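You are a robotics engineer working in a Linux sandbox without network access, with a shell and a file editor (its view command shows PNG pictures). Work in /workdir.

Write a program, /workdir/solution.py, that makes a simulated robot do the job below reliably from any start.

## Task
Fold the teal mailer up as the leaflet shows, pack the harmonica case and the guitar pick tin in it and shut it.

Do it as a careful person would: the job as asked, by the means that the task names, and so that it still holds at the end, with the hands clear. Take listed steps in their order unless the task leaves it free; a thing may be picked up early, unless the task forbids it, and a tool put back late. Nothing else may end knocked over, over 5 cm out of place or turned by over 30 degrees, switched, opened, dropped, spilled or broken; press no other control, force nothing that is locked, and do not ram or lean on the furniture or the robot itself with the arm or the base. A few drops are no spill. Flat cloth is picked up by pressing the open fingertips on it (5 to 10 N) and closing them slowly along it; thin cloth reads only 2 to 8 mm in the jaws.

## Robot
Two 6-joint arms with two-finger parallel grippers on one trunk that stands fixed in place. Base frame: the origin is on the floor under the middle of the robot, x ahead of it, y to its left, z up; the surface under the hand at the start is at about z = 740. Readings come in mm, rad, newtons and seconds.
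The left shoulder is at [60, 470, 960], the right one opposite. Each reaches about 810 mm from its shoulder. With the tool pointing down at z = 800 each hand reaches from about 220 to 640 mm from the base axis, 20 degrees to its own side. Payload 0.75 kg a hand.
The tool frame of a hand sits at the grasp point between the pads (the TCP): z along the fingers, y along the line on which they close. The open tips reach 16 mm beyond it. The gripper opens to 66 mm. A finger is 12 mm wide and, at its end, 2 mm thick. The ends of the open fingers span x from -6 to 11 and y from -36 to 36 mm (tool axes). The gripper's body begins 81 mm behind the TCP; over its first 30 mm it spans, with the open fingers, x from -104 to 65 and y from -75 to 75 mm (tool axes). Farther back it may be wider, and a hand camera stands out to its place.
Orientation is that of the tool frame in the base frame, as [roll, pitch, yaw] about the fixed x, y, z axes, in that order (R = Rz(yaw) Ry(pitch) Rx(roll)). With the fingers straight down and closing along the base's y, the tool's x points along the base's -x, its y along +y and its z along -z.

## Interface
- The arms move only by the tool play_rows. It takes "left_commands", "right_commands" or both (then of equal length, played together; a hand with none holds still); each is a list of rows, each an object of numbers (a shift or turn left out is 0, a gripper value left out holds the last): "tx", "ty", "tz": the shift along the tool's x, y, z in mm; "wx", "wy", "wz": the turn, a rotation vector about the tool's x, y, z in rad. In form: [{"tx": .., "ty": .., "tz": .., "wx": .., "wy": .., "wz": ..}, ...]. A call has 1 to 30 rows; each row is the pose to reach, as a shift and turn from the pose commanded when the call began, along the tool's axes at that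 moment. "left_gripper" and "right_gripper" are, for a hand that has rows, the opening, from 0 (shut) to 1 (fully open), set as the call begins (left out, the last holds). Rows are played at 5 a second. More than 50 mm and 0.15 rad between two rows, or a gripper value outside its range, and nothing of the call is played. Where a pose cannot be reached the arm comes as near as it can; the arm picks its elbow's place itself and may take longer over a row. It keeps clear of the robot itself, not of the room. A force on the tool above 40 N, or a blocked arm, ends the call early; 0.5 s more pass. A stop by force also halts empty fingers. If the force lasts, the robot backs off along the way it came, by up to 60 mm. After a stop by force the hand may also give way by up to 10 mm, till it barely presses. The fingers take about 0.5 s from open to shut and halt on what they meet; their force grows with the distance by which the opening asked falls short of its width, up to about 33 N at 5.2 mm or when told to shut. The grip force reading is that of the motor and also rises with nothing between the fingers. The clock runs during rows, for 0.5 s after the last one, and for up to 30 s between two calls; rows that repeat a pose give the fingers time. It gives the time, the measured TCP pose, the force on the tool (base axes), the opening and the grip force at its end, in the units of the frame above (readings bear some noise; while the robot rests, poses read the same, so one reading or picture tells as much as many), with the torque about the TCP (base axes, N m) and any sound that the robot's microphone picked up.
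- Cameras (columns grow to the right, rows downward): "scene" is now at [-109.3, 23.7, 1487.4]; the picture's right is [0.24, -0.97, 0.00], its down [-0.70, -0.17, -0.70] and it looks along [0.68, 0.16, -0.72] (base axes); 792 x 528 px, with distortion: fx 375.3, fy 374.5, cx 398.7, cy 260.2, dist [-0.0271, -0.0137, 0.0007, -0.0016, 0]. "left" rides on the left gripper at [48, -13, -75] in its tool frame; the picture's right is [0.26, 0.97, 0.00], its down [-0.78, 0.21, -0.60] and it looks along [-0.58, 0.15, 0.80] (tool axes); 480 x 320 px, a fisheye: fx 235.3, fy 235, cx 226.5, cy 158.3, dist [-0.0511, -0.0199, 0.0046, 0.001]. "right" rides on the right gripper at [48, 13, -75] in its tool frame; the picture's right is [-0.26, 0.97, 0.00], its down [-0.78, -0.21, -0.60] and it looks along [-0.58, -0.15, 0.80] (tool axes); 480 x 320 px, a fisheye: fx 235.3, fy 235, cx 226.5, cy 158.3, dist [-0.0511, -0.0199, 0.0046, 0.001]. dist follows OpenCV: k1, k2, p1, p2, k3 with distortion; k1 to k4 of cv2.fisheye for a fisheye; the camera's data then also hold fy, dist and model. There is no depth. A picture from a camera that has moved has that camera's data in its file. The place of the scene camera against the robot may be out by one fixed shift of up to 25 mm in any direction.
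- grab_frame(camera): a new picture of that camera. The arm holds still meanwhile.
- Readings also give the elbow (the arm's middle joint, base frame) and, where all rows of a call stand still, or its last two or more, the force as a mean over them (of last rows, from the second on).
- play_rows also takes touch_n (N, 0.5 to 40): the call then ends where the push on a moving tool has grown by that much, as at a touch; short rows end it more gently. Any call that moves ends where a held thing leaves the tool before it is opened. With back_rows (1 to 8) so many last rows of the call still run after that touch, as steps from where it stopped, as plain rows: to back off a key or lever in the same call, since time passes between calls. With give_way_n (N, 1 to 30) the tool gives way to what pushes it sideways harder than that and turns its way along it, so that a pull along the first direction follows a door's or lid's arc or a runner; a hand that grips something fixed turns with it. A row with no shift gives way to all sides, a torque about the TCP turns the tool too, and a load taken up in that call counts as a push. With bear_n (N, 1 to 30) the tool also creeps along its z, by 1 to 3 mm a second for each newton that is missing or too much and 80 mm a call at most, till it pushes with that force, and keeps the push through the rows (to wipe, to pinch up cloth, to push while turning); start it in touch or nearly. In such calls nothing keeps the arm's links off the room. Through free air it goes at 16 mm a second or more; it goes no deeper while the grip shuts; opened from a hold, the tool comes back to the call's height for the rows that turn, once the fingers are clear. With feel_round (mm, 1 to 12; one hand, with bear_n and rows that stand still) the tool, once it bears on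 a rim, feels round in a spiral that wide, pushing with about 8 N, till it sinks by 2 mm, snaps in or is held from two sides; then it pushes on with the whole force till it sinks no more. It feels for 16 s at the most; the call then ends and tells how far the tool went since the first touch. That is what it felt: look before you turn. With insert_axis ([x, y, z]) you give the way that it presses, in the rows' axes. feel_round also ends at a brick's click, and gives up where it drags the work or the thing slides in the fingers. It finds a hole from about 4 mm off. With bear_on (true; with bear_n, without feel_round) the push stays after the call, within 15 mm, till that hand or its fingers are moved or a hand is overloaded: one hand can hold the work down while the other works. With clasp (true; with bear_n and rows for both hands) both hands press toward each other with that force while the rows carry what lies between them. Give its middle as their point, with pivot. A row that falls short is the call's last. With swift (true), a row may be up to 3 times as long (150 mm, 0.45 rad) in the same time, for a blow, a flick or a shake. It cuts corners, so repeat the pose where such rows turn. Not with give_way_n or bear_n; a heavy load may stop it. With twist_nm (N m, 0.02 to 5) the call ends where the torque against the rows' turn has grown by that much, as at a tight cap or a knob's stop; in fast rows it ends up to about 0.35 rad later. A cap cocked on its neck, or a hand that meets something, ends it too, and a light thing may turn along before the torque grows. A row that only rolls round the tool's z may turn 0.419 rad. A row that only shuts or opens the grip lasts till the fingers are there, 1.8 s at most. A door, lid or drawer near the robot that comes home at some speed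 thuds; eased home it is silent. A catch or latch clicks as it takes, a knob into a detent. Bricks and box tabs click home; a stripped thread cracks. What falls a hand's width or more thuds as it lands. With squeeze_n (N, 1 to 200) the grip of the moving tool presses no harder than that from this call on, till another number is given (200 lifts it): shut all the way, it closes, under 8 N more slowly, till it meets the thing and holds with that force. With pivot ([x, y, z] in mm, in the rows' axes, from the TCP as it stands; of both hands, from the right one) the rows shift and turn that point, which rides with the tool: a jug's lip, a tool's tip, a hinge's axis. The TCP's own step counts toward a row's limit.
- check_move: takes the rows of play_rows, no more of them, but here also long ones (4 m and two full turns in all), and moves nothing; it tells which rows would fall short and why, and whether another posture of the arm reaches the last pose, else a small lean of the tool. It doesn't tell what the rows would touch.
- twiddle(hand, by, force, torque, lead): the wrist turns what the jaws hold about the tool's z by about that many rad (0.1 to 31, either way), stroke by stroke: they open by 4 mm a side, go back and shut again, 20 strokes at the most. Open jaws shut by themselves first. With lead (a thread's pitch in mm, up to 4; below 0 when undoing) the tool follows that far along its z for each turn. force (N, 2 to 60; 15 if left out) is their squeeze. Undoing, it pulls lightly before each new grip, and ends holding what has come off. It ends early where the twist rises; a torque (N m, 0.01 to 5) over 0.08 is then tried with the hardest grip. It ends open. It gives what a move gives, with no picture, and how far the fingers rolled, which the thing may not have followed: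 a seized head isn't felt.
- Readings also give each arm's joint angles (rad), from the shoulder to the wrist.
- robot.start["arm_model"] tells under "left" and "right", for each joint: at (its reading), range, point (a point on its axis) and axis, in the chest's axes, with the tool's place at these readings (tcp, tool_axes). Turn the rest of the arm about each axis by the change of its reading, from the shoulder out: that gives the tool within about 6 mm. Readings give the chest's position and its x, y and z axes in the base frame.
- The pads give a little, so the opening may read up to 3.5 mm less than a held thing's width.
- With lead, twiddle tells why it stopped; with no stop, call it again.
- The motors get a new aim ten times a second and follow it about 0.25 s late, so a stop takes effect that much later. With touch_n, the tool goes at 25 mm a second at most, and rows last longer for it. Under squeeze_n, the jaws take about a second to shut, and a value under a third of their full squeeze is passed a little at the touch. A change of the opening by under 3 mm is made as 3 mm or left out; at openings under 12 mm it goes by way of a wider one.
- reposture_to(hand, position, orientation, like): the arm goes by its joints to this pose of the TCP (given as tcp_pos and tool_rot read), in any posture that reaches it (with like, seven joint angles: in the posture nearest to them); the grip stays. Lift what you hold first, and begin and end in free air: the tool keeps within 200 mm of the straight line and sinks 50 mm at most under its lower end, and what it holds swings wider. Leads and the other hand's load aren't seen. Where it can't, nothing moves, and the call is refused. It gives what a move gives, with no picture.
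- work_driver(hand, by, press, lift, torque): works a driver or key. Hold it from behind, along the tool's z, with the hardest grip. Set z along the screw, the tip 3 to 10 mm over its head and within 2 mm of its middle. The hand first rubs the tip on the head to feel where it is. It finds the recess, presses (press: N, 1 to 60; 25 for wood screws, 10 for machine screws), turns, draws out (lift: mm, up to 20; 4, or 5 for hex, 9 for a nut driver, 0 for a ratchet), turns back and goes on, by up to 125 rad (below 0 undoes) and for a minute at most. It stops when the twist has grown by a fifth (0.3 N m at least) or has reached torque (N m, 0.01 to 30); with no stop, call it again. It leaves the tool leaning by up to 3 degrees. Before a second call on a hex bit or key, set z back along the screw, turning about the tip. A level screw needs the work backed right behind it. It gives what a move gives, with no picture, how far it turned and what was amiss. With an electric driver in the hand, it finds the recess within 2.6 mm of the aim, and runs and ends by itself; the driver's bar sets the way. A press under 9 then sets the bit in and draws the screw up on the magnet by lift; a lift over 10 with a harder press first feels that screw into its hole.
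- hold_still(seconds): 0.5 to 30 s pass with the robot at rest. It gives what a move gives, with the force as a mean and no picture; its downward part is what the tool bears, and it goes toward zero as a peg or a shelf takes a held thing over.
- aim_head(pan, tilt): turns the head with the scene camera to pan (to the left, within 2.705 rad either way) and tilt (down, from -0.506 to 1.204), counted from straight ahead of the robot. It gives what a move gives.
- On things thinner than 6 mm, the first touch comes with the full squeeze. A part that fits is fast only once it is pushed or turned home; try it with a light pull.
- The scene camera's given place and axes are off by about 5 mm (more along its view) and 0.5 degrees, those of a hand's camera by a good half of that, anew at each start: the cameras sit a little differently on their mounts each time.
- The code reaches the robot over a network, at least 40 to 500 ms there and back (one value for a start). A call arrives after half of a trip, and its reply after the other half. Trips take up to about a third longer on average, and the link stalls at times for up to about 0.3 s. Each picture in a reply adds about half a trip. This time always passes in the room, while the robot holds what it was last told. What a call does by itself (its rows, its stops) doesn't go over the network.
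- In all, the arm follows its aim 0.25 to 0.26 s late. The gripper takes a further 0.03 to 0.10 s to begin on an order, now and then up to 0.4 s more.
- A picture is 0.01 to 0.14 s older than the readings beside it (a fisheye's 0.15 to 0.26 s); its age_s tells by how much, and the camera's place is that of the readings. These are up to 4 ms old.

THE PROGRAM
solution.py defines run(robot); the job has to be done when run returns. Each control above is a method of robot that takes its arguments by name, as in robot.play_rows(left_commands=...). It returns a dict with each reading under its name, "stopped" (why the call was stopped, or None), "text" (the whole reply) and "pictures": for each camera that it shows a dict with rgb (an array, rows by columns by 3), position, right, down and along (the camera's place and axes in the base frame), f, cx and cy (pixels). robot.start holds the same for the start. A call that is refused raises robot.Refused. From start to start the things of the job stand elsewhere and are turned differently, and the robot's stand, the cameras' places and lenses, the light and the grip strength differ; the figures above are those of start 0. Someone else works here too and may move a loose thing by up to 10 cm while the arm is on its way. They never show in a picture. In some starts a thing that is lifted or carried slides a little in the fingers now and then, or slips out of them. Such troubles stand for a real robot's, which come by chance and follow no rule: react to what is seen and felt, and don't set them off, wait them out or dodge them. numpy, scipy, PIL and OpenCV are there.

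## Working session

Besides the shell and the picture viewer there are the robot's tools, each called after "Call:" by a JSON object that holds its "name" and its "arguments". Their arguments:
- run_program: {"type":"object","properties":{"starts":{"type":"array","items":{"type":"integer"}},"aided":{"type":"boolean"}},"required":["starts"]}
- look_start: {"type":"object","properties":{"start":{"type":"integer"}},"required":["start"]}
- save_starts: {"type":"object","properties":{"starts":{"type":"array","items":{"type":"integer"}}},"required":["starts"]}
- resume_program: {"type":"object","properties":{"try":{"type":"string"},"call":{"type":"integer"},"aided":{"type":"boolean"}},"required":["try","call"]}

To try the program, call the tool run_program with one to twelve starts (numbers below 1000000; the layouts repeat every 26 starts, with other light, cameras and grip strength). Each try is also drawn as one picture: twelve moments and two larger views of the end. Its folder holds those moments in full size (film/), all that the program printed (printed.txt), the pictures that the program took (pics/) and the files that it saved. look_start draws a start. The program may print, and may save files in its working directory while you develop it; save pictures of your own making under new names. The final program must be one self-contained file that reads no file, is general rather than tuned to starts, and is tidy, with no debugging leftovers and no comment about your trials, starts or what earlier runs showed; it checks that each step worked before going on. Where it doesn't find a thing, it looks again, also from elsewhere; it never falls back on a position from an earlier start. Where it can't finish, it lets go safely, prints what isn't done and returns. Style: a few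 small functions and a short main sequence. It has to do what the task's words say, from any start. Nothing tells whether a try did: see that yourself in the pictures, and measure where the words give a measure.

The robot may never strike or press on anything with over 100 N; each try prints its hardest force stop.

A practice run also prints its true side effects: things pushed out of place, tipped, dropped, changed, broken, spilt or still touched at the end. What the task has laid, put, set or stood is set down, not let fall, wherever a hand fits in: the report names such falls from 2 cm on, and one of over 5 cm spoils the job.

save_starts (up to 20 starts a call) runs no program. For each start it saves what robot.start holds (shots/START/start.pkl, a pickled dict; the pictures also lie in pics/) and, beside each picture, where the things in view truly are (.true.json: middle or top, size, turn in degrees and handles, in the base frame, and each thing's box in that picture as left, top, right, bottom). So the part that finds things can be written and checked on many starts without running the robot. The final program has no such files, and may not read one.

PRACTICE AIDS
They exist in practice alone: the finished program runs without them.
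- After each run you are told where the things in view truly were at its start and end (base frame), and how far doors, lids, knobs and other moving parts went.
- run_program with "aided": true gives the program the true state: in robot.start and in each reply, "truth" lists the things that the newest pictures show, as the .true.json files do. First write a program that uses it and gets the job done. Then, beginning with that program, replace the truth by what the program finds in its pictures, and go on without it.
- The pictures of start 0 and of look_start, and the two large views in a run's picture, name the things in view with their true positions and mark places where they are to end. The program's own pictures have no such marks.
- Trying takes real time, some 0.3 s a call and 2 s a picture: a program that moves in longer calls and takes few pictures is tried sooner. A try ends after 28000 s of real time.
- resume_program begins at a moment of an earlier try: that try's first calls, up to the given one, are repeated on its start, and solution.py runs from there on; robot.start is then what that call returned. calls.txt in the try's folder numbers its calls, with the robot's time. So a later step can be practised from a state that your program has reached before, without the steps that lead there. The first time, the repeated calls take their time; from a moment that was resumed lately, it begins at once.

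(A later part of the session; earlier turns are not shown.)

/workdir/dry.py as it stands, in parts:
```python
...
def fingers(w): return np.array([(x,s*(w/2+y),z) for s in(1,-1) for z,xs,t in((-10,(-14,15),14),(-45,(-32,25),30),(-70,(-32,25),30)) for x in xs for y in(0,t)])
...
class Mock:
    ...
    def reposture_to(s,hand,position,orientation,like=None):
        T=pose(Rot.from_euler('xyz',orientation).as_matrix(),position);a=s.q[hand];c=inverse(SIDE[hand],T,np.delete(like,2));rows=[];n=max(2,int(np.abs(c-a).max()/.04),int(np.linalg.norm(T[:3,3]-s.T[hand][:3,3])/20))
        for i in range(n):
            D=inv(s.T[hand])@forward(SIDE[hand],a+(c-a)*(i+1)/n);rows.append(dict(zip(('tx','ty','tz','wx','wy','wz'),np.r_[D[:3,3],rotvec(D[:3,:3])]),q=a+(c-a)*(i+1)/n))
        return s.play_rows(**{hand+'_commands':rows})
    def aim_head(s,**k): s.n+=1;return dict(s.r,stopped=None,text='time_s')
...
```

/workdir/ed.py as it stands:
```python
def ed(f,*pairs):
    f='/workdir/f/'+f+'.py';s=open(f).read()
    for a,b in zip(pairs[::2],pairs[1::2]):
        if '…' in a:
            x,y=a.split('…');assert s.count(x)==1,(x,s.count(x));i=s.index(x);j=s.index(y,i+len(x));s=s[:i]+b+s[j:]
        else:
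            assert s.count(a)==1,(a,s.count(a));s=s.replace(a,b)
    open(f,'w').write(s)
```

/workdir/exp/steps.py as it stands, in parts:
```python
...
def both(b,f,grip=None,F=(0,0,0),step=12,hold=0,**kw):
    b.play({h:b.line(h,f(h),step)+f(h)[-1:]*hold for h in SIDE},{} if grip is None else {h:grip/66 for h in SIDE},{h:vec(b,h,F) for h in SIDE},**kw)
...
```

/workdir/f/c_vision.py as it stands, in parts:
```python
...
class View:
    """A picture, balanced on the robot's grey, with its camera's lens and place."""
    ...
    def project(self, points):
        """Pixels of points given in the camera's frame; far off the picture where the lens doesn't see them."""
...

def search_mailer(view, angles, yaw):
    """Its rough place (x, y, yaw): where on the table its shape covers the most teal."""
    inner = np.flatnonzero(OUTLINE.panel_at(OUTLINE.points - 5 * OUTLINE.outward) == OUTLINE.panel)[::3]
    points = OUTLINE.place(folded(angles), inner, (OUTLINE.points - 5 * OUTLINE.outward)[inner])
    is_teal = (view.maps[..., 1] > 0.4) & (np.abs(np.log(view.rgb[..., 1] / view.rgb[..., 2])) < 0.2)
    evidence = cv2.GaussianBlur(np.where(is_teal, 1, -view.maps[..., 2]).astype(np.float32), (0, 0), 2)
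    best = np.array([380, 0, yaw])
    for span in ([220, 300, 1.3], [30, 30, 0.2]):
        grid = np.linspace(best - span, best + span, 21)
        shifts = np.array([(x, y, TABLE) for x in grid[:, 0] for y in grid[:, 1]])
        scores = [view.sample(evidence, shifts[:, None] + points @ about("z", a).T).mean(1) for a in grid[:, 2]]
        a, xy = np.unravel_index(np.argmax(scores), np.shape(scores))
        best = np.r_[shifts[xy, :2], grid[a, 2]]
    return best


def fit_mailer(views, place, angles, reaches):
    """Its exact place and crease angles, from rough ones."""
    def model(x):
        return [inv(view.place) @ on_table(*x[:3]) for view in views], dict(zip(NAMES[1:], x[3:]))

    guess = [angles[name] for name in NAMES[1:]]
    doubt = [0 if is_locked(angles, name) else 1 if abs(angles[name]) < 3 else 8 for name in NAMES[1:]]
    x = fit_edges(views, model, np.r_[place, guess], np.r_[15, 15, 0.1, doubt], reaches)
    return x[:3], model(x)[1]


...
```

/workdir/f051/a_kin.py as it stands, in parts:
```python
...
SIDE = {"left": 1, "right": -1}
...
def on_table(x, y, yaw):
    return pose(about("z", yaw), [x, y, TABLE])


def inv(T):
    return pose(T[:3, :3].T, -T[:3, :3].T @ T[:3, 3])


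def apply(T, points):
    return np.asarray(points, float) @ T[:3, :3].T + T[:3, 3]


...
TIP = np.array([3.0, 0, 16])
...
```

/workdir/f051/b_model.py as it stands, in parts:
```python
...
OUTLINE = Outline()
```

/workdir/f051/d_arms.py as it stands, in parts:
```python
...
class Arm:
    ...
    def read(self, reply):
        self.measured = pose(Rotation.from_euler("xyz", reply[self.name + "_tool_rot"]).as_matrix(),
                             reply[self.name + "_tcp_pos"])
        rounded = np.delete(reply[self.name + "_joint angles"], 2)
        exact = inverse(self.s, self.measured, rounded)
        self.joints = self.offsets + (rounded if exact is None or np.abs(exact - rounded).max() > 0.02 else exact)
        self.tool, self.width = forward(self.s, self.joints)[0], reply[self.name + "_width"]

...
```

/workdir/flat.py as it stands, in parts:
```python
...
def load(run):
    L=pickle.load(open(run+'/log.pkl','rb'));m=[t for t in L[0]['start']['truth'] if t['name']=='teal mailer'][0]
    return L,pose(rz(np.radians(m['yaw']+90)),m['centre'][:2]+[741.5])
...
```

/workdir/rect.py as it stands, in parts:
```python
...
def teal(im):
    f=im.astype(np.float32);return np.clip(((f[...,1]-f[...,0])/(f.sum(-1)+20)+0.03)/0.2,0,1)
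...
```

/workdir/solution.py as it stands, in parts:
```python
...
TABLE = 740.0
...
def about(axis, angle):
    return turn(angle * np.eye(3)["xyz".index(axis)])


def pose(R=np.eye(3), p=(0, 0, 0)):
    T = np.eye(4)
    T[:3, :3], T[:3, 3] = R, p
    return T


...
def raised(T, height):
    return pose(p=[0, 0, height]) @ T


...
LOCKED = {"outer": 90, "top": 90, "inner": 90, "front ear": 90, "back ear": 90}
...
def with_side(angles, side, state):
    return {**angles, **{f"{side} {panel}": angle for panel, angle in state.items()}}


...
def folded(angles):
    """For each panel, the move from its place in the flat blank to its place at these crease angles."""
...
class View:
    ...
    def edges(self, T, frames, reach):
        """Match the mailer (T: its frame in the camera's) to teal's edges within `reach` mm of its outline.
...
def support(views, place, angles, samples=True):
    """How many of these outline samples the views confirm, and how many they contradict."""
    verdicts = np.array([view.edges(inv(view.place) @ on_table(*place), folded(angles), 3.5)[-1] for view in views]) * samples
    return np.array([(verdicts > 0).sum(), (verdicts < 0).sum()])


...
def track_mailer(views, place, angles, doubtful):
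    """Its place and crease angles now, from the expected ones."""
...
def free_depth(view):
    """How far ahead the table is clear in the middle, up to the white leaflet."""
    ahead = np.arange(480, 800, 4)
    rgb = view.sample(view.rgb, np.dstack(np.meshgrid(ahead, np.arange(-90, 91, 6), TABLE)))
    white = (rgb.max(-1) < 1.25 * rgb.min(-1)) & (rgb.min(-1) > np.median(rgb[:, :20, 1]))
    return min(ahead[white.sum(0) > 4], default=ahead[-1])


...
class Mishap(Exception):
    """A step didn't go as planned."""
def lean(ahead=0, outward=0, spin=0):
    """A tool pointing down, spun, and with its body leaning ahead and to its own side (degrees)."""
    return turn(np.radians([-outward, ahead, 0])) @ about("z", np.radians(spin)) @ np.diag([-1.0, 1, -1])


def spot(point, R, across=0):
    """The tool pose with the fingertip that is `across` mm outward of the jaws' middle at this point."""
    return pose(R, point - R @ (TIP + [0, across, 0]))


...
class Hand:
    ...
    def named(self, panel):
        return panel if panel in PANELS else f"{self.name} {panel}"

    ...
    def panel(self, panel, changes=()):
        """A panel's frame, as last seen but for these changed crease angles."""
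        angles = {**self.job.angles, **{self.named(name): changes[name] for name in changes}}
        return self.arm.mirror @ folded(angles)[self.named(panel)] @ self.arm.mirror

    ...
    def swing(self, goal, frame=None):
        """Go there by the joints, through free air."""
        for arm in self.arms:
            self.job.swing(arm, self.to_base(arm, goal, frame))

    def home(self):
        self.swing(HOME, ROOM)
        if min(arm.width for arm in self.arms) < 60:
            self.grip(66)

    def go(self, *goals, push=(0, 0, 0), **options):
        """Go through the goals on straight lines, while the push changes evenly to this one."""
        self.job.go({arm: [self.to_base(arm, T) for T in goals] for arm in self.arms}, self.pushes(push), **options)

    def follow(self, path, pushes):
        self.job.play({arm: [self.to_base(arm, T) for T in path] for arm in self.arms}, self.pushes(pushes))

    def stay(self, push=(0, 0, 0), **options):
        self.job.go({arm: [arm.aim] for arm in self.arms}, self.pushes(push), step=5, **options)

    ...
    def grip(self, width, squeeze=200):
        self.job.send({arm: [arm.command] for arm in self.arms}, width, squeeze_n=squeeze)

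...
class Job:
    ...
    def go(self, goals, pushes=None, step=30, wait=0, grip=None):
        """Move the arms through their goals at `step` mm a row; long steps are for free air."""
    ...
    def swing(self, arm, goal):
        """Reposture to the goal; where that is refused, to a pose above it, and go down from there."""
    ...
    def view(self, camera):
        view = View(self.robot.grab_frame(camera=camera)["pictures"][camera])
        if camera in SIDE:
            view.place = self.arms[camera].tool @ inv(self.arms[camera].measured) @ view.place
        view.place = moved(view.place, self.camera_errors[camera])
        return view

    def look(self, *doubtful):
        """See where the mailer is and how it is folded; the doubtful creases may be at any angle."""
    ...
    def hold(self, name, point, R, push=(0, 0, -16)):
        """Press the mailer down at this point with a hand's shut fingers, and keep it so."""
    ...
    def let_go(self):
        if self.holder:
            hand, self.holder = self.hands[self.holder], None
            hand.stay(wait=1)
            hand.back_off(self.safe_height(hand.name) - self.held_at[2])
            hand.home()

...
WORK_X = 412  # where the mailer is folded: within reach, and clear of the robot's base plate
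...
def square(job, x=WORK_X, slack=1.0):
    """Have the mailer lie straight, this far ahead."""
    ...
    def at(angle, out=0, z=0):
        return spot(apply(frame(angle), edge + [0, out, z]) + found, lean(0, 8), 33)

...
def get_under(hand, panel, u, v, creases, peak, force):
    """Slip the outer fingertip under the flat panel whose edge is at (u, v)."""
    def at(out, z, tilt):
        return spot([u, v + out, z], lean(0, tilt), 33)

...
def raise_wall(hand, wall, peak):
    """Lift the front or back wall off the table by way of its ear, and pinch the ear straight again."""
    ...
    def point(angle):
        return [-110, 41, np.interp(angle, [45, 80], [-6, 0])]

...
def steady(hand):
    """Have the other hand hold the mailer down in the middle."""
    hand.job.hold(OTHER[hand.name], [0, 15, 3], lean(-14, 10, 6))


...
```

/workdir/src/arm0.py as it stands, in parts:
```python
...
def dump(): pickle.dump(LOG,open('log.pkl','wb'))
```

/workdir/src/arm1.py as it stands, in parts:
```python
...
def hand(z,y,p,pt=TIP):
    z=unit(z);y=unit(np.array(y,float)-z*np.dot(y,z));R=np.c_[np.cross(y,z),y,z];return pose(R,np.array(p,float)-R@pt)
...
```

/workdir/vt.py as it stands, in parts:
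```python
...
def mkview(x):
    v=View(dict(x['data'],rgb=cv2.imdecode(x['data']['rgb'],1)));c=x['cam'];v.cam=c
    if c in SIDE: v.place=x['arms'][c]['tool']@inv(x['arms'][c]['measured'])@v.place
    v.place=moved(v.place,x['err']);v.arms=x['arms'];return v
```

```bash
cd /workdir && ./rep 051_start108 "fold the left front" | head -34 | cut -c1-200; ./rep 051_start120 "pack the pick" | head -30 | cut -c1-160; for r in runs/05[01]*; do echo -n "$r "; ./rep ${r:5} | grep -c REFUSED; done
```

```text
== 051_start108 t=1263
   396 fold_ear:16     l -99,170,48 lag -0,-0,-1 F -1,-0,2 w66.0
   398 fold_ear:17     l -101,111,25 lag 2,-0,1 F -2,1,3 w0.0
   400 fold_ear:18     l -74,118,24 lag 0,0,-2 F -3,2,3 w0.0
   401 fold_ear:19     l -75,118,24 lag 0,-0,-1 F -2,2,1 w49.6
   404 fold_ear:21     l -32,102,30 lag -10,-11,-0 F -4,12,4 w49.6
   405 fold_ear:22     l -31,102,30 lag -11,-10,-0 F -5,16,7 w48.8
   406 fold_ear:22     l -31,101,30 lag -11,-10,-0 F -4,19,7 w49.2
   408 fold_ear:22     l -31,101,30 lag -11,-10,-0 F -2,18,6 w49.4
   409 fold_ear:23     l -31,87,25 lag -8,-12,3 F -7,14,5 w48.8
   410 fold_ear:24     l -45,67,27 lag 6,8,1 F -1,0,2 w35.8
   412 fold_ear:25     l -43,50,28 lag 6,5,-1 F -3,1,2 w35.6
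   414 fold_ear:27     l -46,54,26 lag 3,1,1 F 3,-2,-4 w26.4
   415 fold_ear:27     l -49,56,26 lag 0,-1,2 F 3,-0,-4 w16.4
   419 fold_ear:28     l -53,56,26 lag 1,-0,2 F 3,-1,-4 w0.0
   420 fold_ear:32     l -47,56,28 lag 1,-0,-0 F -2,1,1 w14.0
   422 fold_ear:32     l -42,56,28 lag -0,0,-0 F -2,1,2 w22.0
   423 fold_ear:32     l -40,55,28 lag 1,1,-0 F -3,2,2 w29.8
   425 fold_ear:32     l -36,54,28 lag 2,2,0 F -4,2,2 w37.6
   428 fold_ear:33     l -34,155,49 lag 1,-0,-1 F 2,-1,-3 w37.8
   432 fold_ear:34     l -105,207,141 lag 0,-0,-1 F 3,-1,-1 w37.8
   434 fold_ear:34     l -104,206,142 lag -0,1,-2 F 3,-1,-2 w66.0
 434 fold left front ear    448 -3 -16 e0,0,0 | lfe -1 ro -3  
  !! 434 MISHAP fold the left front ear: Mishap('the left front ear stands at -1 degrees')
   436                 r -2,13,4 lag -18,-7,0 F 2,3,6 w0.0
   438                 r -43,31,106 lag 2,-1,1 F 2,-6,-2 w0.0
   441                 r -51,246,141 lag -0,-0,-1 F 3,-2,-2 w0.0
   443                 r -50,247,140 lag -1,-1,-0 F 1,-2,-2 w66.0
 443 fold left front ear    445 -1 -17 e0,0,0 | lw -5 ri 3 rfe -33  
   450 slide:10        l -176,182,142 lag 0,1,-2 F 3,0,-1 w0.0 r -44,249,140 lag -1,-1,-0 F 3,-2,-2 w0.0
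   453 slide:12        l -1,126,63 lag 1,-1,-0 F -3,3,1 w0.0
   455 slide:12        r -0,127,62 lag 0,-2,1 F -1,4,1 w0.0
   457 slide:13        l -2,125,15 lag 2,0,-3 F 0,-1,2 w0.0 r 0,127,11 lag -0,-2,1 F -0,0,1 w0.0
   458 slide:14        l 0,125,5 lag -0,0,-3 F -6,2,6 w0.0 r 2,125,5 lag -2,0,-3 F -1,3,9 w0.0
== 051_start120 t=1052
   800 pack:1          l 2,14,4 lag -1,1,0 F -3,4,6 w0.0
   802 pack:1          l -26,33,108 lag 1,1,-2 F 3,-5,-1 w0.0
   805 pack:1          l -64,226,141 lag -0,0,-1 F 2,-2,-1 w0.0
   806 pack:1          l -62,227,141 lag -2,-2,-1 F 3,-2,-1 w65.5
   809 look_inside:2   r -10,36,105 lag 0,-1,0 F -3,5,0 w65.8
   810 look_inside:3  
   813 pack:4          r -65,224,141 lag -0,1,-1 F 3,-2,-1 w65.8
   816 locate:7        r -5,420,170 lag -1,0,-0 F -4,1,-0 w65.8
   817 pick:3         
   818 pick:5          r 23,424,76 lag 0,0,1 F 0,-0,1 w65.8
   820 pick:15         r 23,425,30 lag 0,-1,-1 F 1,0,1 w65.8
   821 pick:16         r 22,425,11 lag 0,-1,-4 F -6,1,15 w65.8
   824 pick:17         r 22,423,7 lag 1,1,-0 F -1,-0,1 w0.0
  !! 824 MISHAP pack the pick tin: Mishap("the guitar pick tin isn't in the fingers")
   826                 r 22,423,7 lag -0,-0,1 F 2,1,2 w8.1
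   827                 r 22,424,99 lag -0,-0,-2 F 1,-0,-3 w8.1
   830                 r -64,226,140 lag -1,-1,-0 F 4,-0,-2 w8.1
   831                 r -65,225,141 lag -1,-1,-1 F 3,-2,-1 w65.5
 831 pack pick tin          395 -0 0 e0,0,0 | FL 53  
   836 look_inside:2   r -10,35,104 lag 0,-0,1 F -4,6,-0 w65.5
   837 look_inside:3  
   840 pack:4          r -66,224,140 lag 0,1,-0 F 4,-2,-1 w65.5
   843 locate:7        r -6,419,169 lag -0,1,1 F -4,1,-0 w65.5
   844 pick:3         
   846 pick:5          r 70,414,76 lag -0,1,1 F -4,1,1 w65.5
   847 pick:15         r 69,414,30 lag 1,-0,-1 F 0,-0,2 w65.5
   848 pick:16         r 69,414,7 lag 0,-0,0 F 1,1,2 w65.5
   850 pick:17         r 68,413,5 lag 1,-0,2 F 0,0,5 w45.1
   854 put_in:5        r -26,252,34 lag -1,1,-0 F 4,-2,-3 w45.1
runs/050_start10 0
runs/050_start11 0
runs/050_start12 0
runs/050_start14 0
runs/050_start15 0
runs/050_start18 0
runs/050_start19 0
runs/050_start23 0
runs/051_start104 0
runs/051_start105 0
runs/051_start106 0
runs/051_start107 0
runs/051_start108 1
runs/051_start109 0
runs/051_start110 0
runs/051_start111 0
runs/051_start112 0
runs/051_start113 0
runs/051_start117 3
runs/051_start120 0
```

```bash
cd /workdir && cat > t23.py <<'E'
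"margins over a run"
from vt import *
for r in sorted(glob.glob('runs/%s*'%sys.argv[1])):
    L=pickle.load(open(r+'/log.pkl','rb'));M=[e for e in L if e['kind']=='move'];K=[e for e in L if e['kind']=='look']
    def last(step,*ks): 
        e=[k for k in K if k['step'].startswith(step)];return '/'.join('%.0f'%e[-1]['angles'][k] for k in ks) if e else '-'
    sh=[round(k['angles']['lid']) for k in K if k['step'].startswith('shut')]
    lag=[round(max(np.linalg.norm(apply(a['aim'],TIP)-apply(a['tool'],TIP)) for h,a in e['arms'].items() if h in e['step'])) for e in M if e['where']=='fold_ear:21']
    cr=[round(a['width'],1) for e in M if e['where']=='fold_ear:28' for h,a in e['arms'].items() if h in e['step']]
    op=[round(a['width']) for e in M if e['where']=='fold_ear:33' for h,a in e['arms'].items() if h in e['step']]
    n=lambda w:sum(e['where']==w for e in M)
    F=max((np.linalg.norm(e['reply'][h+'_contact_force']),e['where']) for e in M for h in SIDE)
    print(r[14:],'B',last('fold the back','back'),'F',last('fold the front','front'),'pre',last('raise the left','back','front','left back ear','left front ear','right back ear','right front ear'),'lag',*lag,'cr',*cr,'op',*op,'flicks',n('flick:17'),'clk',sum(str(e['reply'].get('heard')).count('click') for e in M),n('fold_sides:22'),'w',last('fold the right wing','flap','left wing','right wing'),'lid',*sh[2:],'F %.0f %s'%F)
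E
python3 t23.py '05[01]'
```

```text
10 B 87 F 87 pre 91/87/101/105/92/111 lag 6 4 6 3 cr 6.0 6.8 6.0 6.8 op 39 38 38 38 flicks 4 clk 4 2 w 57/70/63 lid 0 43 40 83 83 83 83 83 83 F 29 hold_by_wall:2
11 B 89 F 88 pre 91/89/98/103/99/101 lag 7 3 7 3 cr 6.1 6.5 6.1 6.5 op 38 38 39 38 flicks 4 clk 4 2 w 54/71/64 lid -1 52 47 83 83 83 83 83 83 F 31 press_lid:6
12 B 88 F 87 pre 88/89/101/97/97/106 lag 8 1 6 3 cr 6.4 6.4 6.2 6.4 op 38 38 37 38 flicks 4 clk 4 2 w 58/71/62 lid 1 52 46 83 84 84 83 84 84 F 26 flick:14
14 B 89 F 89 pre 83/90/101/103/90/102 lag 7 3 7 3 cr 6.6 6.3 6.3 6.5 op 38 38 38 38 flicks 4 clk 4 2 w 55/71/65 lid -1 52 47 84 84 84 84 84 84 F 32 press_lid:6
15 B 89 F 88 pre 89/89/93/103/96/105 lag 5 3 6 3 cr 6.2 6.3 6.2 6.4 op 39 38 38 38 flicks 4 clk 4 2 w 55/72/63 lid -1 44 40 83 84 84 84 83 83 F 32 press_lid:6
18 B 88 F 87 pre 87/88/98/103/91/97 lag 7 3 6 2 cr 6.1 6.8 6.1 6.5 op 39 38 38 38 flicks 4 clk 4 2 w 54/67/63 lid -2 52 48 83 84 84 83 84 83 F 30 press_lid:6
19 B 88 F 86 pre 89/90/100/104/92/103 lag 5 2 7 4 cr 6.1 6.5 6.1 6.5 op 38 38 38 36 flicks 5 clk 4 1 w 57/70/63 lid 2 41 35 83 83 83 83 83 83 F 29 press_lid:6
23 B 88 F 86 pre 89/81/97/96/101/99 lag 9 3 5 4 cr 6.2 6.6 6.2 6.2 op 37 38 38 38 flicks 4 clk 4 2 w 53/67/63 lid -1 55 54 83 83 83 83 83 83 F 27 press_lid:6
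104 B 89 F 89 pre 90/83/101/100/96/101 lag 8 2 4 2 cr 6.0 6.8 6.2 6.5 op 38 38 38 38 flicks 5 clk 4 2 w 56/69/62 lid 2 43 40 83 F 26 flick:14
105 B 87 F 89 pre 85/89/98/100/95/98 lag 7 4 5 5 cr 6.1 6.8 6.1 6.5 op 38 38 38 38 flicks 4 clk 4 2 w 54/70/63 lid 4 43 41 83 F 26 get_under:10
106 B 89 F 85 pre 90/84/103/110/91/92 lag 5 5 7 1 cr 6.2 6.1 6.2 6.4 op 38 38 37 38 flicks 4 clk 4 2 w 56/69/65 lid -1 47 43 84 F 24 slide:18
107 B 88 F 89 pre 88/90/99/100/97/105 lag 6 3 5 3 cr 6.0 6.2 6.0 6.5 op 38 38 38 39 flicks 4 clk 4 2 w 58/67/65 lid 1 45 42 83 F 24 bend:17
108 B 90 F 89 pre 84/90/94/104/97/108 lag 9 14 3 5 4 cr 6.6 0.0 6.2 6.0 6.0 op 37 38 38 39 39 flicks 4 clk 4 2 w 52/67/63 lid -3 48 48 82 F 26 fold_back:15
109 B 89 F 86 pre 90/88/103/106/94/95 lag 8 2 6 3 cr 6.4 6.6 6.2 6.6 op 38 38 38 38 flicks 4 clk 4 2 w 55/72/65 lid -1 45 42 83 F 26 slide:21
110 B 89 F 87 pre 91/88/99/100/93/106 lag 9 3 6 4 cr 6.7 6.4 6.2 6.4 op 38 38 39 38 flicks 4 clk 4 2 w 52/70/64 lid 0 46 42 83 F 25 fold_ear:33
111 B 88 F 88 pre 90/90/101/103/96/105 lag 9 3 8 5 cr 6.4 6.4 6.4 6.0 op 38 38 38 38 flicks 4 clk 4 2 w 55/69/64 lid -2 45 43 83 F 28 fold_back:19
112 B 88 F 89 pre 91/85/100/102/91/104 lag 6 1 4 1 cr 6.1 6.4 6.1 6.4 op 38 38 39 38 flicks 4 clk 4 2 w 54/69/62 lid 2 44 39 83 F 26 raise_side:27
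113 B 89 F 88 pre 90/91/98/106/94/103 lag 9 2 6 4 cr 6.3 6.7 6.3 6.7 op 38 38 38 38 flicks 4 clk 4 2 w 56/71/64 lid -1 45 43 84 F 25 flick:14
117 B 88 F 86 pre 85/80/85/93/99/96 lag 5 3 5 3 cr 5.9 6.7 6.3 6.3 op 38 38 38 49 flicks 4 clk 4 2 w 50/68/64 lid -1 46 46 84 F 26 flick:17
120 B 89 F 86 pre 88/86/100/98/93/101 lag 9 3 5 4 cr 6.4 6.2 6.4 6.4 op 38 38 38 38 flicks 4 clk 4 2 w 54/67/65 lid -3 47 44 83 F 29 tuck_flap:29
```

```bash
cd /workdir && cat > t24.py <<'E'
from vt import *
import inspect,re
src=open('f/c_vision.py').read();s=src[src.index('def search_mailer'):src.index('def fit_mailer')];s=re.sub(r'return best.*','return best,np.max(scores)',s);exec(s)
out=[]
for r in sorted(glob.glob('runs/04[89]*')+glob.glob('runs/05*')):
    L=pickle.load(open(r+'/log.pkl','rb'));e=[e for e in L if e['kind']=='pic'][0];v=mkview(e);p,sc=search_mailer(v,{},0)
    # same picture with the mailer painted out
    rgb=v.lens['rgb'].copy();Q=v.project(apply(inv(v.place)@on_table(*p),OUTLINE.points*[1.15,1.15,1]));m=np.zeros(rgb.shape[:2],np.uint8);cv2.fillPoly(m,[cv2.convexHull(Q.astype(np.int32))],1);rgb[(m>0)&(v.maps[...,1]>.1)]=(160,120,80)
    w=View(dict(v.lens,rgb=rgb));w.place=v.place
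    out.append('%s:%.2f/%.2f'%(r[14:],sc,search_mailer(w,{},0)[1]))
print(*out)
E
python3 t24.py
```

```text
1:0.68/-0.16 11:0.86/-0.18 13:0.87/-0.18 16:0.89/-0.19 2:0.69/-0.29 22:0.84/-0.28 4:0.88/-0.29 5:0.90/-0.20 1:0.68/-0.16 17:0.77/-0.32 2:0.69/-0.29 21:0.86/-0.21 3:0.84/-0.16 4:0.88/-0.29 6:0.92/-0.22 8:0.85/-0.18 10:0.75/-0.22 11:0.87/-0.18 12:0.80/-0.21 14:0.91/-0.17 15:0.87/-0.23 18:0.84/-0.18 19:0.90/-0.18 23:0.86/-0.21 104:0.91/-0.21 105:0.66/-0.17 106:0.71/-0.17 107:0.87/-0.18 108:0.90/-0.26 109:0.91/-0.18 110:0.92/-0.20 111:0.91/-0.16 112:0.89/-0.22 113:0.86/-0.15 117:0.86/-0.16 120:0.89/-0.20
```

```bash
cd /workdir && python3 - <<'E'
from ed import ed
ed('c_vision','"""Its rough place (x, y, yaw): where on the table its shape covers the most teal."""','"""Its rough place (x, y, yaw), or None: where on the table its shape covers the most teal."""',
'''        best = np.r_[shifts[xy, :2], grid[a, 2]]
    return best
''','''        best = np.r_[shifts[xy, :2], grid[a, 2]]
    return best if np.max(scores) > 0.15 else None
''')
ed('d_arms','''            place, angles = track_mailer(''','''            if place is None:
                break
            place, angles = track_mailer(''')
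ed('e_steps','def survey(job):','''def find_blank(job):
    """Turn the head until it sees the flat blank. Gives that view and the blank's rough place."""
    for pan in (0.0, 0.5, -0.5):
        job.robot.aim_head(pan=pan, tilt=0.95)
        scene = job.view("scene")
        place = search_mailer(scene, {}, 0)
        if place is not None:
            return scene, place
    raise Mishap("no flat mailer is seen")


def survey(job):''',
'''    job.robot.aim_head(pan=0.0, tilt=0.95)
    job.both.home()
    before, shots = search_mailer(job.view("scene"), {}, 0), []
''','''    job.both.home()
    (_, before), shots = find_blank(job), []
''',
'''    scene = job.view("scene")
    place = search_mailer(scene, {}, 0)
    if (np''','''    scene, place = find_blank(job)
    if (np''',
'''        raise Mishap("no flat mailer is seen")
    job.place''','''        raise Mishap("what is seen doesn't fit the flat mailer")
    job.place''',
'''    for width in (14, 22, 30, 38):
        hand.go(at(-29, width + 1, width), step=9, grip=width)
    hand.go(at(-15, 41, 40),''','''    for out, width in ((-29, 14), (-29, 22), (-26, 30), (-20, 38)):
        hand.go(at(out, width + 1, width), step=9, grip=width)
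    hand.go(at(-10, 41, 40),''',
'''        return
    steady(hand)
    get_under(hand, "inner"''','''        return
    if all(job.angles[side + " outer"] < 10 for side in SIDE):
        square(job, slack=1.8)
    steady(hand)
    get_under(hand, "inner"''')
ed('g_main','up to three times','up to four times','range(3)','range(4)','except (Mishap, job.robot.Refused) as','except (Mishap, job.robot.Refused, ValueError, cv2.error) as')
E
./build final; python3 - <<'E'
import re,ast
s=open('/workdir/solution.py').read();t=ast.parse(s)
names=[n.name for n in ast.walk(t) if isinstance(n,(ast.FunctionDef,ast.ClassDef))]+[x.id for n in t.body if isinstance(n,ast.Assign) for tt in n.targets for x in ast.walk(tt) if isinstance(x,ast.Name)]
print('unused',[n for n in names if len(re.findall(r'\b'+n+r'\b',s))<2])
for f in ast.walk(t):
    if isinstance(f,ast.FunctionDef):
        st={x.id for x in ast.walk(f) if isinstance(x,ast.Name) and isinstance(x.ctx,ast.Store)}|{a.arg for a in f.args.args};ld={x.id for x in ast.walk(f) if isinstance(x,ast.Name) and isinstance(x.ctx,ast.Load)}
        if st-ld-{'_','self'}: print(f.name,st-ld-{'_'})
        if f.end_lineno-f.lineno>32: print('long',f.name,f.end_lineno-f.lineno)
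print(len(s.splitlines()),[(i+1,len(l)) for i,l in enumerate(s.splitlines()) if len(l)>124])
E
head -12 runs/051_start104/calls.txt | cut -c1-150
```

```text
unused ['run']
is_red {'b'}
long fold_back 35
long fold_ear 36
long raise_side 33
long fold_sides 38
long tuck_flap 34
1523 [(295, 125), (335, 126), (373, 129), (654, 126), (763, 137), (783, 133), (901, 133), (1014, 136), (1053, 128), (1131, 125), (1270, 134), (1313, 132), (1367, 129), (1411, 128), (1508, 130)]
1 1.2 s aim_head
2 3.5 s reposture_to
3 5.8 s reposture_to
4 5.9 s grab_frame
5 7.8 s reposture_to
6 7.9 s grab_frame
7 9.9 s reposture_to
8 10.0 s grab_frame
9 12.8 s reposture_to
10 12.8 s grab_frame
11 16.3 s reposture_to
12 16.4 s grab_frame
```

```bash
cd /workdir && awk 'length>120{print FILENAME":"FNR": "$0}' f/[a-g]_*.py; cat replay.py | head -30
```

```text
f/b_model.py:26:                 ("wing", "lid", 77, [(122, 77), (123.3, 86.7), (140, 112.7), (166, 132.4), (198.7, 132.4), (217.5, 77)])):
f/c_vision.py:56:         edge = (teal[:, :-10] > 0.4) & (teal[:, :-10] - teal[:, 7:-3] > 0.3) & (not_robot[:, 7:-3] + not_robot[:, 10:] > 0.5)
f/c_vision.py:76:         return np.concatenate([((view.project(apply(T, OUTLINE.place(frames, which, points))) - pixels) * normals).sum(1)
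f/c_vision.py:96:     verdicts = np.array([view.edges(inv(view.place) @ on_table(*place), folded(angles), 3.5)[-1] for view in views]) * samples
f/c_vision.py:134:                key=lambda a: support(views, place, {**angles, name: a}, samples) @ [1, -0.5] - min(9, abs(a - angles[name]) / 3))
f/d_arms.py:191:             options[arm.name + "_commands"] = [dict(zip(("tx", "ty", "tz", "wx", "wy", "wz"), twist(arm.command, T).tolist()))
f/d_arms.py:233:                 reply = self.robot.reposture_to(hand=arm.name, position=T[:3, 3].tolist(), like=np.insert(q, 2, 0).tolist(),
f/d_arms.py:300:             self.go({arm: [raised(arm.aim, max(0, TABLE + 115 - arm.aim[2, 3])), raised(self.picked_at, 85), raised(self.picked_at, 2)]},
f/e_steps.py:9: LOOKOUTS = [spot([390, 420, 170], lean(10, 0, -20)), spot([290, 370, 170], lean(20, 0, -20)), spot([400, 260, 170], lean(5, 5, -20))]
f/e_steps.py:120:     """Press on the mailer with both hands, each at the handiest of these spots, and slide it to the goal (x, y, yaw)."""
f/e_steps.py:127:     contacts = {arm: min(([u, arm.s * v, z] for u, v, z in spots), key=lambda p: abs(apply(job.frame, p)[0] - 360) + 0.6 * abs(p[0]))
f/e_steps.py:240:         return M @ spot(point, about("z", np.radians(swivel)) @ lean(0, np.interp(angle, [4, 40, 60, 80], [58, 86, 86, 96])), width / 2)
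f/e_steps.py:279:                     [hand.panel("back", {"back": a})[:3, 2] * (spring("back", a, back_rest) + spring("lid", -b, -lid_rest)) / 65
f/e_steps.py:357:     hand.follow([at(38 * cosd(a), 38 * sind(a), 50, min(7, a / 5)) for a in angles], [push(a) + [0, 0, 1.5] for a in angles])
f/e_steps.py:381:     """Lift a side's long flap and bend it up. The pinch covers its inner crease, so that the one beside it breaks first."""
f/e_steps.py:463:     """Pinch the tuck flap from the side, bring lid and flap to the peak angles, and let them go at their rest angles."""
f/e_steps.py:496:         return {"back": np.interp(angle, [0, 10], [back, 90]), "lid": lid + np.interp(angle, [0, 15, 40, 70, 102], [0, 8, 14, 13, 8])}
f/e_steps.py:539:     job.go({arm: [job.frame @ pose(p=by) @ T for by in ([-30, 200 * arm.s, 80], [-30, 0, 80], [tilt, 0, 70], [0, 0, 28])]}, step=20)
f/e_steps.py:593:     """With one finger of each hand pressing a wing in and the other behind the lid, lower the lid until the wings are inside."""
f/e_steps.py:637:     """Take the lid's front corner between the open fingers: one bends the flap in behind the front wall, one lowers the lid."""
f/g_main.py:26:             *[(f"fold the {hand.name} {wall} ear", fold_ear, hand, wall) for hand in (left, right) for wall in ("back", "front")],
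"replay a run's program offline on its logged replies; prints the arguments of refused calls"
import pickle,sys,numpy as np,cv2
r='/workdir/runs/'+sys.argv[1]
g={};exec(open(r+'/solution.py').read().split('# ======== dev')[0],g)
np.set_printoptions(suppress=True,precision=3,linewidth=200)
L=pickle.load(open(r+'/log.pkl','rb'));Q=[e for e in L if e['kind']!='note' or e['text'].startswith('REFUSED')]
class R:
    class Refused(Exception): pass
    start=pickle.load(open('/workdir/shots/%s/start.pkl'%sys.argv[1].split('start')[1],'rb'))
    def aim_head(s,**k): pass
    def grab_frame(s,camera):
        e=Q.pop(0)
        assert e['kind']=='pic' and e['cam']==camera,(e['kind'],e['t'])
        return dict(pictures={camera:dict(e['data'],rgb=cv2.imdecode(e['data']['rgb'],1))})
    def move(s,**k):
        e=Q.pop(0)
        if e['kind']=='note':
            print(e,{a:np.array([list(x.values()) for x in v]) if 'comm' in a else v for a,v in k.items()});raise s.Refused('x')
        assert e['kind']=='move'
        if e['step'].startswith(TRACE): Q.pop(0)
        return e['reply']
    play_rows=reposture_to=hold_still=move
exec(open(r+'/solution.py').read().split('\n')[-2])
def look(job,*d):
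    while Q[0]['kind']!='look': Q.pop(0)
    e=Q.pop(0);job.place,job.angles=e['place'],dict(e['angles'])
    if not e['ok']: raise g['Mishap']('lost')
g['Job'].look=look
g['run'](R())
```

```bash
cd /workdir && cat > regress.py <<'E'
"regress.py FILE RUN OUT: run a program on logged replies (real vision) and save its calls"
import pickle,sys,numpy as np,cv2
g={};exec(open(sys.argv[1]).read(),g)
L=pickle.load(open('/workdir/runs/'+sys.argv[2]+'/log.pkl','rb'));Q=[e for e in L if e['kind'] in('pic','move') or e['kind']=='note' and e['text'].startswith('REFUSED')];C=[]
def flat(v): return [y for x in (v.values() if isinstance(v,dict) else v) for y in flat(x)] if isinstance(v,(dict,list)) else [] if isinstance(v,str) else [v]
class R:
    class Refused(Exception): pass
    start=pickle.load(open('/workdir/shots/%d/start.pkl'%(int(sys.argv[2].split('start')[1])%26),'rb'))
    def aim_head(s,**k): pass
    def grab_frame(s,camera):
        e=Q.pop(0);assert e['kind']=='pic' and e['cam']==camera,(e['kind'],e['t'])
        return dict(pictures={camera:dict(e['data'],rgb=cv2.imdecode(e['data']['rgb'],1))})
    def move(s,**k):
        e=Q.pop(0);C.append((e.get('where'),np.array(flat(dict(sorted(k.items()))))))
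        if e['kind']=='note': raise s.Refused('x')
        assert e['kind']=='move',e['t'];return e['reply']
    play_rows=reposture_to=hold_still=move
try: g['run'](R())
finally: pickle.dump(C,open(sys.argv[3],'wb'));print(len(C),'calls, left',len(Q))
E
./build final; cp solution.py /tmp/A.py; (time python3 regress.py /tmp/A.py 051_start120 /tmp/A120.pkl) 2>&1 | tail -6 & python3 regress.py /tmp/A.py 051_start104 /tmp/A104.pkl; wait; cat ed.py
```

```text
The mailer is packed and shut.
534 calls, left 0

real	0m26.613s
user	0m26.100s
sys	0m0.295s
fold the front wall: stopped in row 22 (right hand): the force on the tool passed its limit at 40 N (the readings are from after the stop); the commanded pose is now the measured one
The mailer is packed and shut.
571 calls, left 0
def ed(f,*pairs):
    f='/workdir/f/'+f+'.py';s=open(f).read()
    for a,b in zip(pairs[::2],pairs[1::2]):
        if '…' in a:
            x,y=a.split('…');assert s.count(x)==1,(x,s.count(x));i=s.index(x);j=s.index(y,i+len(x));s=s[:i]+b+s[j:]
        else:
            assert s.count(a)==1,(a,s.count(a));s=s.replace(a,b)
    open(f,'w').write(s)
```

```bash
cd /workdir && python3 - <<'E'
from ed import ed
ed('b_model','''    ear = [(57.5, 85), (57.5, 134), (101.3, 134), (115.2, 110), (116.4, 85)]
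''','''    ear = [(57.5, 85), (57.5, 134), (101.3, 134), (115.2, 110), (116.4, 85)]
    wing = [(122, 77), (123.3, 86.7), (140, 112.7), (166, 132.4), (198.7, 132.4), (217.5, 77)]
''','''("wing", "lid", 77, [(122, 77), (123.3, 86.7), (140, 112.7), (166, 132.4), (198.7, 132.4), (217.5, 77)])):''','''("wing", "lid", 77, wing)):''')
ed('c_vision',
'''        edge = (teal[:, :-10] > 0.4) & (teal[:, :-10] - teal[:, 7:-3] > 0.3) & (not_robot[:, 7:-3] + not_robot[:, 10:] > 0.5)
''','''        edge = (teal[:, :-10] > 0.4) & (teal[:, :-10] - teal[:, 7:-3] > 0.3)
        edge &= not_robot[:, 7:-3] + not_robot[:, 10:] > 0.5
''',
'''        frames = folded(angles)
        return np.concatenate([((view…
    z = np.zeros''','''        frames, errors = folded(angles), []
        for view, T, (which, points, pixels, normals, _) in zip(views, places, matches):
            errors.append(((view.project(apply(T, OUTLINE.place(frames, which, points))) - pixels) * normals).sum(1))
        return np.concatenate(errors)
''',
'''    verdicts = np.array([view.edges(inv(view.place) @ on_table(*place), folded(angles), 3.5)[-1] for view in views]) * samples
''','''    frame, frames = on_table(*place), folded(angles)
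    verdicts = np.array([view.edges(inv(view.place) @ frame, frames, 3.5)[-1] for view in views]) * samples
''',
'''support another."""
''','''support another."""
    def merit(angle):
        surprise = min(9, abs(angle - angles[name]) / 3)
        return support(views, place, {**angles, name: angle}, samples) @ [1, -0.5] - surprise

''',
'''    best = max([angles[name], *range(-60, 115, 6)],…
    return max(''','''    best = max([angles[name], *range(-60, 115, 6)], key=merit)''')
ed('d_arms',
'''# N mm per rad
''','''# N mm per rad
ROW_KEYS = ("tx", "ty", "tz", "wx", "wy", "wz")
''','''dict(zip(("tx", "ty", "tz", "wx", "wy", "wz"), twist''','dict(zip(ROW_KEYS, twist',
'''            try:
                reply = self.robot.reposture_to(…            except''','''            orientation = Rotation.from_matrix(T[:3, :3]).as_euler("xyz")
            try:
                reply = self.robot.reposture_to(hand=arm.name, position=T[:3, 3].tolist(),
                                                orientation=orientation.tolist(), like=np.insert(q, 2, 0).tolist())
''',
'''            self.go({arm: [raised(arm.aim, max(0, TABLE…        for name, hand''','''            clear = raised(arm.aim, max(0, TABLE + 115 - arm.aim[2, 3]))
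            self.go({arm: [clear, raised(self.picked_at, 85), raised(self.picked_at, 2)]}, step=15)
''')
ed('e_steps',
'''LOOKOUTS = [spot([390, 420, 170], lean(10, 0, -20)), spot([290, 370, 170], lean(20, 0, -20)), spot(''','''LOOKOUTS = [spot([390, 420, 170], lean(10, 0, -20)), spot([290, 370, 170], lean(20, 0, -20)),
            spot(''',
'PACK_X = 398\n','PACK_X = 398  # where it is packed and shut\n',
'''"""Press on the mailer with both hands, each at the handiest of these spots, and slide it to the goal (x, y, yaw)."""
''','''"""Press on the mailer with each hand at the handiest of these spots, and slide it to the goal (x, y, yaw)."""
    def awkwardness(point):
        return abs(apply(job.frame, point)[0] - 360) + 0.6 * abs(point[0])

''',
'''    contacts = {arm: min(([u…    job.both.grip(0)''','''    contacts = {arm: min(([u, arm.s * v, z] for u, v, z in spots), key=awkwardness) for arm in job.arms.values()}
''',
'''        return M @ spot(point, about("z", np.radians(swivel)) @ lean(0, np.interp(angle, [4, 40, 60, 80], [58, 86, 86, 96])), width / 2)
''','''        tilt = np.interp(angle, [4, 40, 60, 80], [58, 86, 86, 96])
        return M @ spot(point, about("z", np.radians(swivel)) @ lean(0, tilt), width / 2)
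''',
# back wall
'''def fold_back(job):
    """Lift the back wall, then bend it over by the lid,''','''def raise_back(hand):
    """Lay the blank straight, as far ahead as the leaflet allows, and lift its back wall."""
    job = hand.job
    square(job, np.clip(free_depth(job.view("scene")) - 300, 322, WORK_X))
    crowded = job.place[0] < 365
    job.hold("right", [-22 if crowded else 0, 20, 3], lean(-3, 15, -45) if crowded else lean(-20, 15, 0))
    raise_wall(hand, "back", 82)


def fold_back(hand):
    """Lift the back wall, then bend it over by the lid,''',
'''        hand.follow(list(map(pinch, backs, lids)),…    square(job, WORK_X - 4''','''        moments = [spring("back", a, back_rest) + spring("lid", -b, -lid_rest) for a, b in zip(backs, lids)]
        hand.follow(list(map(pinch, backs, lids)),
                    [hand.panel("back", {"back": a})[:3, 2] * moment / 65 for a, moment in zip(backs, moments)])

    job = hand.job
    if job.angles["back"] < 30:
        raise_back(hand)
''',
'''    job.look(wall, ear)


def expect(…def raise_back''','''    job.look(wall, ear)
    expect(job, wall, 30, 95)


''',
'''def spring(panel''','''def expect(job, panel, low, high):
    if not low <= job.angles[panel] <= high:
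        raise Mishap(f"the {panel} stands at {job.angles[panel]:.0f} degrees")


def expect_card(hand, panel):
    if not 1 < hand.arm.width < 7:
        raise Mishap(f"the {panel} isn't in the fingers")


def spring(panel''',
'def fold_front(job):','def fold_front(hand):',
'''    hand = job.hands["left"]
    square(job, slack=1.3)''','''    job = hand.job
    square(job, slack=1.3)''',
'''        expect(job, "front", 30, 95)
''','',
# ears
'''def fold_ear(hand, wall):…    def at(out''','''def crimp_ear(hand, wall):
    """Sweep an ear round with one finger and crimp it flat against its wall, which the other finger backs.

    Tells whether both layers of card were between the fingers.
    """
''',
'''    if job.angles[ear] >= 88:
        return
    square(job, slack=1.5)
    steady(hand)
''','',
'''min(7, a / 5)) for a in angles], [push''','''min(7, a / 5)) for a in angles],
                [push''',
'''    hand.home()
    job.look(ear)
''','''    hand.home()
    return crimped


def fold_ear(hand, wall):
    job, ear = hand.job, hand.named(wall + " ear")
    if job.angles[ear] >= 88:
        return
    square(job, slack=1.5)
    steady(hand)
    crimped = crimp_ear(hand, wall)
    job.look(ear)
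''',
'''"""Lift a side's long flap and bend it up. The pinch covers its inner crease, so that the one beside it breaks first."""''','''"""Lift a side's long flap and bend it up. The pinch covers its inner crease, so that the next one gives first."""''',
# sides
'''def fold_sides(job):…def seat_sides''','''def astride(v, z, tilt, width):
    """The pose of a hand astride its side wall, with the outer fingertip at (v, z)."""
    return spot([-8, v, z], lean(-8, tilt), width / 2)


def click_tabs(job):
    """Pinch each inner wall against its outer wall and press it down into the slots."""
    hands = job.both
    hands.go(astride(93, 20, 8, 32), astride(94, 6, 6, 32), push=[0, -2, -2], step=6, grip=32)
    hands.go(astride(89, 14, 5, 10), step=6, wait=4, grip=0)
    for hand in job.hands.values():
        if hand.arm.width > 13:  # its tabs stick on the base: rock the inner finger up
            hand.go(astride(89, 12, 14, 20), astride(89, 14, 5, 10), step=2, wait=2)
    hands.grip(0, squeeze=16)
    hands.go(astride(88, 8, 3, 10), push=[0, 0, -10], step=2, wait=14)
    hands.stay(wait=2)


def fold_sides(job):
    """With both hands, stand the outer walls up, turn the inner walls in over the ears and click their tabs home."""
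    hands = job.both
    way_in = [astride(*stop, 55) for stop in ((200, 42, 65), (140, 42, 65), (98, 48, 60), (95, 48, 15), (95, 38, 15))]
    job.let_go()
    job.look()
    hands.grip(55)
    hands.swing(astride(225, 60, 65, 55))
    hands.go(way_in[0])
    hands.go(*way_in[1:3], push=[0, -3, 0], step=12)
    hands.go(*way_in[3:], push=[0, -2, -4], step=8)
    hands.go(astride(95, 38, 12, 32), push=[0, -2, -4], step=6, wait=1, grip=32)
    click_tabs(job)
    if job.clicks < 4:
        click_tabs(job)
    thickness = max(arm.width for arm in hands.arms)
    for name in SIDE:
        job.angles = with_side(job.angles, name, LOCKED)
    hands.grip(20)
    hands.go(astride(95, 24, 8, 36), step=6, grip=36)
    hands.go(astride(97, 48, 15, 55), step=8, grip=55)
    hands.go(*way_in[2::-1], step=15)
    hands.home()
    job.look()
    for name in SIDE:
        expect(job, name + " inner", 80, 100)
    if thickness > 11.5:
        raise Mishap("an inner wall is short of its slots")


''',
'''[back, 90]), "lid": lid''','''[back, 90]),
                "lid": lid''',
'''    job.go({arm: [job.frame @ pose(p=by) @ T for by in (…    job.go({arm: [job.frame @ T]}''','''    over_the_wall = [-30, 200 * arm.s, 80], [-30, 0, 80], [tilt, 0, 70], [0, 0, 28]
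    job.go({arm: [job.frame @ pose(p=by) @ T for by in over_the_wall]}, step=20)
''',
'''def put_in(hand, item):
''','''def put_in(hand, item):
    """Fetch the item, lift it over the side wall and set it down in its bed."""
''',
'''"""With one finger of each hand pressing a wing in and the other behind the lid, lower the lid until the wings are inside."""''','''"""With one finger of each hand on a wing and the other behind the lid, lower it until the wings are inside."""''',
'''"""Take the lid's front corner between the open fingers: one bends the flap in behind the front wall, one lowers the lid."""''','''"""Straddle the lid's front edge: one finger bends the flap in behind the front wall, the other lowers the lid."""''',
'''def raise_lid(hand):
''','''def raise_lid(hand):
    """Have the lid stand upright."""
''',
'''def press_lid(hand):
''','''def press_lid(hand):
    """Press the lid home near its front edge."""
''',
'''def is_shut(hand):
''','''def is_shut(hand):
    """Look along the mailer's top: does the lid lie level with the walls?"""
''',
'''    if job.angles["lid"] + job.angles["flap"] < 163:''','''    if job.angles["lid"] + job.angles["flap"] < TUCKED:''','163 - job.angles','TUCKED - job.angles',
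'''"harmonica case": (12.5, 15, -22)}
''','''"harmonica case": (12.5, 15, -22)}
TUCKED = 163  # lid and flap together are bent at least this far when the flap is behind the front wall
''')
ed('g_main','fold_back, job','fold_back, left','fold_front, job','fold_front, left',
'''fold_ear, hand, wall) for hand in''','''fold_ear, hand, wall)
              for hand in''')
E
./build final; awk 'length>120{print FNR": "$0}' solution.py; cat > cmp.py <<'E'
import pickle,sys,numpy as np
A,B=(pickle.load(open(f,'rb')) for f in sys.argv[1:3]);d=[(a[0],np.abs(a[1]-b[1]).max() if a[1].shape==b[1].shape else 99) for a,b in zip(A,B)]
print(len(A),len(B),[x for x in d if x[1]>1e-6][:12])
E
for s in 104 120; do (python3 regress.py solution.py 051_start$s /tmp/B$s.pkl | tail -1; python3 cmp.py /tmp/A$s.pkl /tmp/B$s.pkl) & done; wait
```

```text
1272:     """Pinch the tuck flap from the side, bring lid and flap to the peak angles, and let them go at their rest angles."""
534 calls, left 0
534 534 []
571 calls, left 0
571 571 []
```

```bash
cd /workdir && python3 - <<'E'
from ed import ed
ed('e_steps','and let them go at their rest angles."""','and let them go at the rest angles."""')
E
./build "MISHAPS=9"; python3 dry2.py 1 20 24 25 | grep -E "==|mailer|Not"; ./build final; awk 'length>120' solution.py; grep -n "#" solution.py | cut -c1-170; grep -n -i -E "open\(|pickle|truth|debug|trial|print" solution.py; tail -45 solution.py; cp -r f f052
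```

```text
The mailer is packed and shut.
== start 1 475 calls 5164 rows
The mailer is packed and shut.
== start 20 462 calls 5047 rows
The mailer is packed and shut.
== start 24 475 calls 5222 rows
The mailer is packed and shut.
== start 25 475 calls 5155 rows
8:# ---------------------------------------------------------------- geometry (mm)
86:# ---------------------------------------------------------------- arm kinematics
132:# ---------------------------------------------------------------- the mailer
133:# Its frame lies under the middle of the base: u toward the lid, v to the left, z up.
134:# Crease angles are in degrees, 0 on the flat blank, positive toward the inside.
136:MID = 1.5  # half the card's thickness
242:# ---------------------------------------------------------------- seeing
471:# ---------------------------------------------------------------- moving
473:JOINT_STIFFNESS = np.array([55, 290, 230, 60, 110, 20]) * 1e3  # N mm per rad
784:# ---------------------------------------------------------------- getting ready
786:WORK_X = 412  # where the mailer is folded: within reach, and clear of the robot's base plate
787:PACK_X = 398  # where it is packed and shut
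789:PARKING = np.array([420, 425])  # where an item waits: off the hands' way, and well behind the table's edge
949:# ---------------------------------------------------------------- folding
950:# A crease that is held bent for some seconds keeps about this share of the bend, so walls are bent well past upright.
1229:        if hand.arm.width > 13:  # its tabs stick on the base: rock the inner finger up
1321:# ---------------------------------------------------------------- packing and shutting
1322:# The items lie side by side. The tin goes in at the middle and is pushed to the front; the harmonica case
1323:# goes in behind it, tilted to keep the fingers off the back wall. For each: (u, v) of its front edge, and the tilt.
1326:TUCKED = 163  # lid and flap together are bent at least this far when the flap is behind the front wall
1525:# ---------------------------------------------------------------- the job
425:    """The item's place (x, y, yaw of its long side), or None: a patch of its colour that has its footprint."""
432:    footprint = np.minimum(*(view.sample(mask.astype(np.float32), cells + [0, 0, z]) for z in (2, height))) > 0.5
434:    for patch in cv2.findContours(footprint.astype(np.uint8), cv2.RETR_EXTERNAL, cv2.CHAIN_APPROX_SIMPLE)[0]:
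1538:            print(f"{name}: {mishap}")
1566:    print("Not done: " + ", ".join(step[0] for step in plan) if plan else "The mailer is packed and shut.")
        press_lid(hand)
    raise Mishap("the lid doesn't stay down")

# ---------------------------------------------------------------- the job

def attempt(job, name, step, *arguments):
    """Do a step, up to four times; after a mishap, withdraw and look at the mailer anew."""
    for tries in range(4):
        try:
            if tries:
                job.withdraw()
            if tries and step is not survey:
                job.look(*NAMES[1:])
            step(*arguments)
            return True
        except (Mishap, job.robot.Refused, ValueError, cv2.error) as mishap:
            print(f"{name}: {mishap}")
    return False


def run(robot):
    job = Job(robot)
    left, right = job.hands.values()
    plan = [("find the mailer", survey, job),
            ("move the harmonica case aside", park, left, "harmonica case"),
            ("move the pick tin aside", park, right, "guitar pick tin"),
            ("fold the back wall", fold_back, left),
            ("fold the front wall", fold_front, left),
            *[(f"fold the {hand.name} {wall} ear", fold_ear, hand, wall)
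              for hand in (left, right) for wall in ("back", "front")],
            ("raise the right side", raise_side, right),
            ("raise the left side", raise_side, left),
            ("fold the side walls", fold_sides, job),
            ("seat the side walls", seat_sides, job),
            ("fold the tuck flap", fold_flap, left),
            ("fold the left wing", fold_wing, left),
            ("fold the right wing", fold_wing, right),
            ("pack the pick tin", pack, right, "guitar pick tin"),
            ("push the pick tin forward", push_forward, right, "guitar pick tin"),
            ("pack the harmonica case", pack, left, "harmonica case"),
            ("shut the lid", shut, left)]
    while plan and attempt(job, *plan[0]):
        plan.pop(0)
    attempt(job, "let go", job.withdraw)
    print("Not done: " + ", ".join(step[0] for step in plan) if plan else "The mailer is packed and shut.")
```

```bash
cd /workdir && python3 - <<'E'
import glob
F=sorted(glob.glob('/workdir/f/[a-g]_*.py'))
for f in F:
    s=open(f).read().strip('\n');open(f,'w').write(s+('\n' if f==F[-1] else '\n\n\n'))
E
./build final; rm -rf f052; cp -r f f052; cp solution.py /tmp/final052.py; wc -l solution.py
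```

```text
1567 solution.py
```

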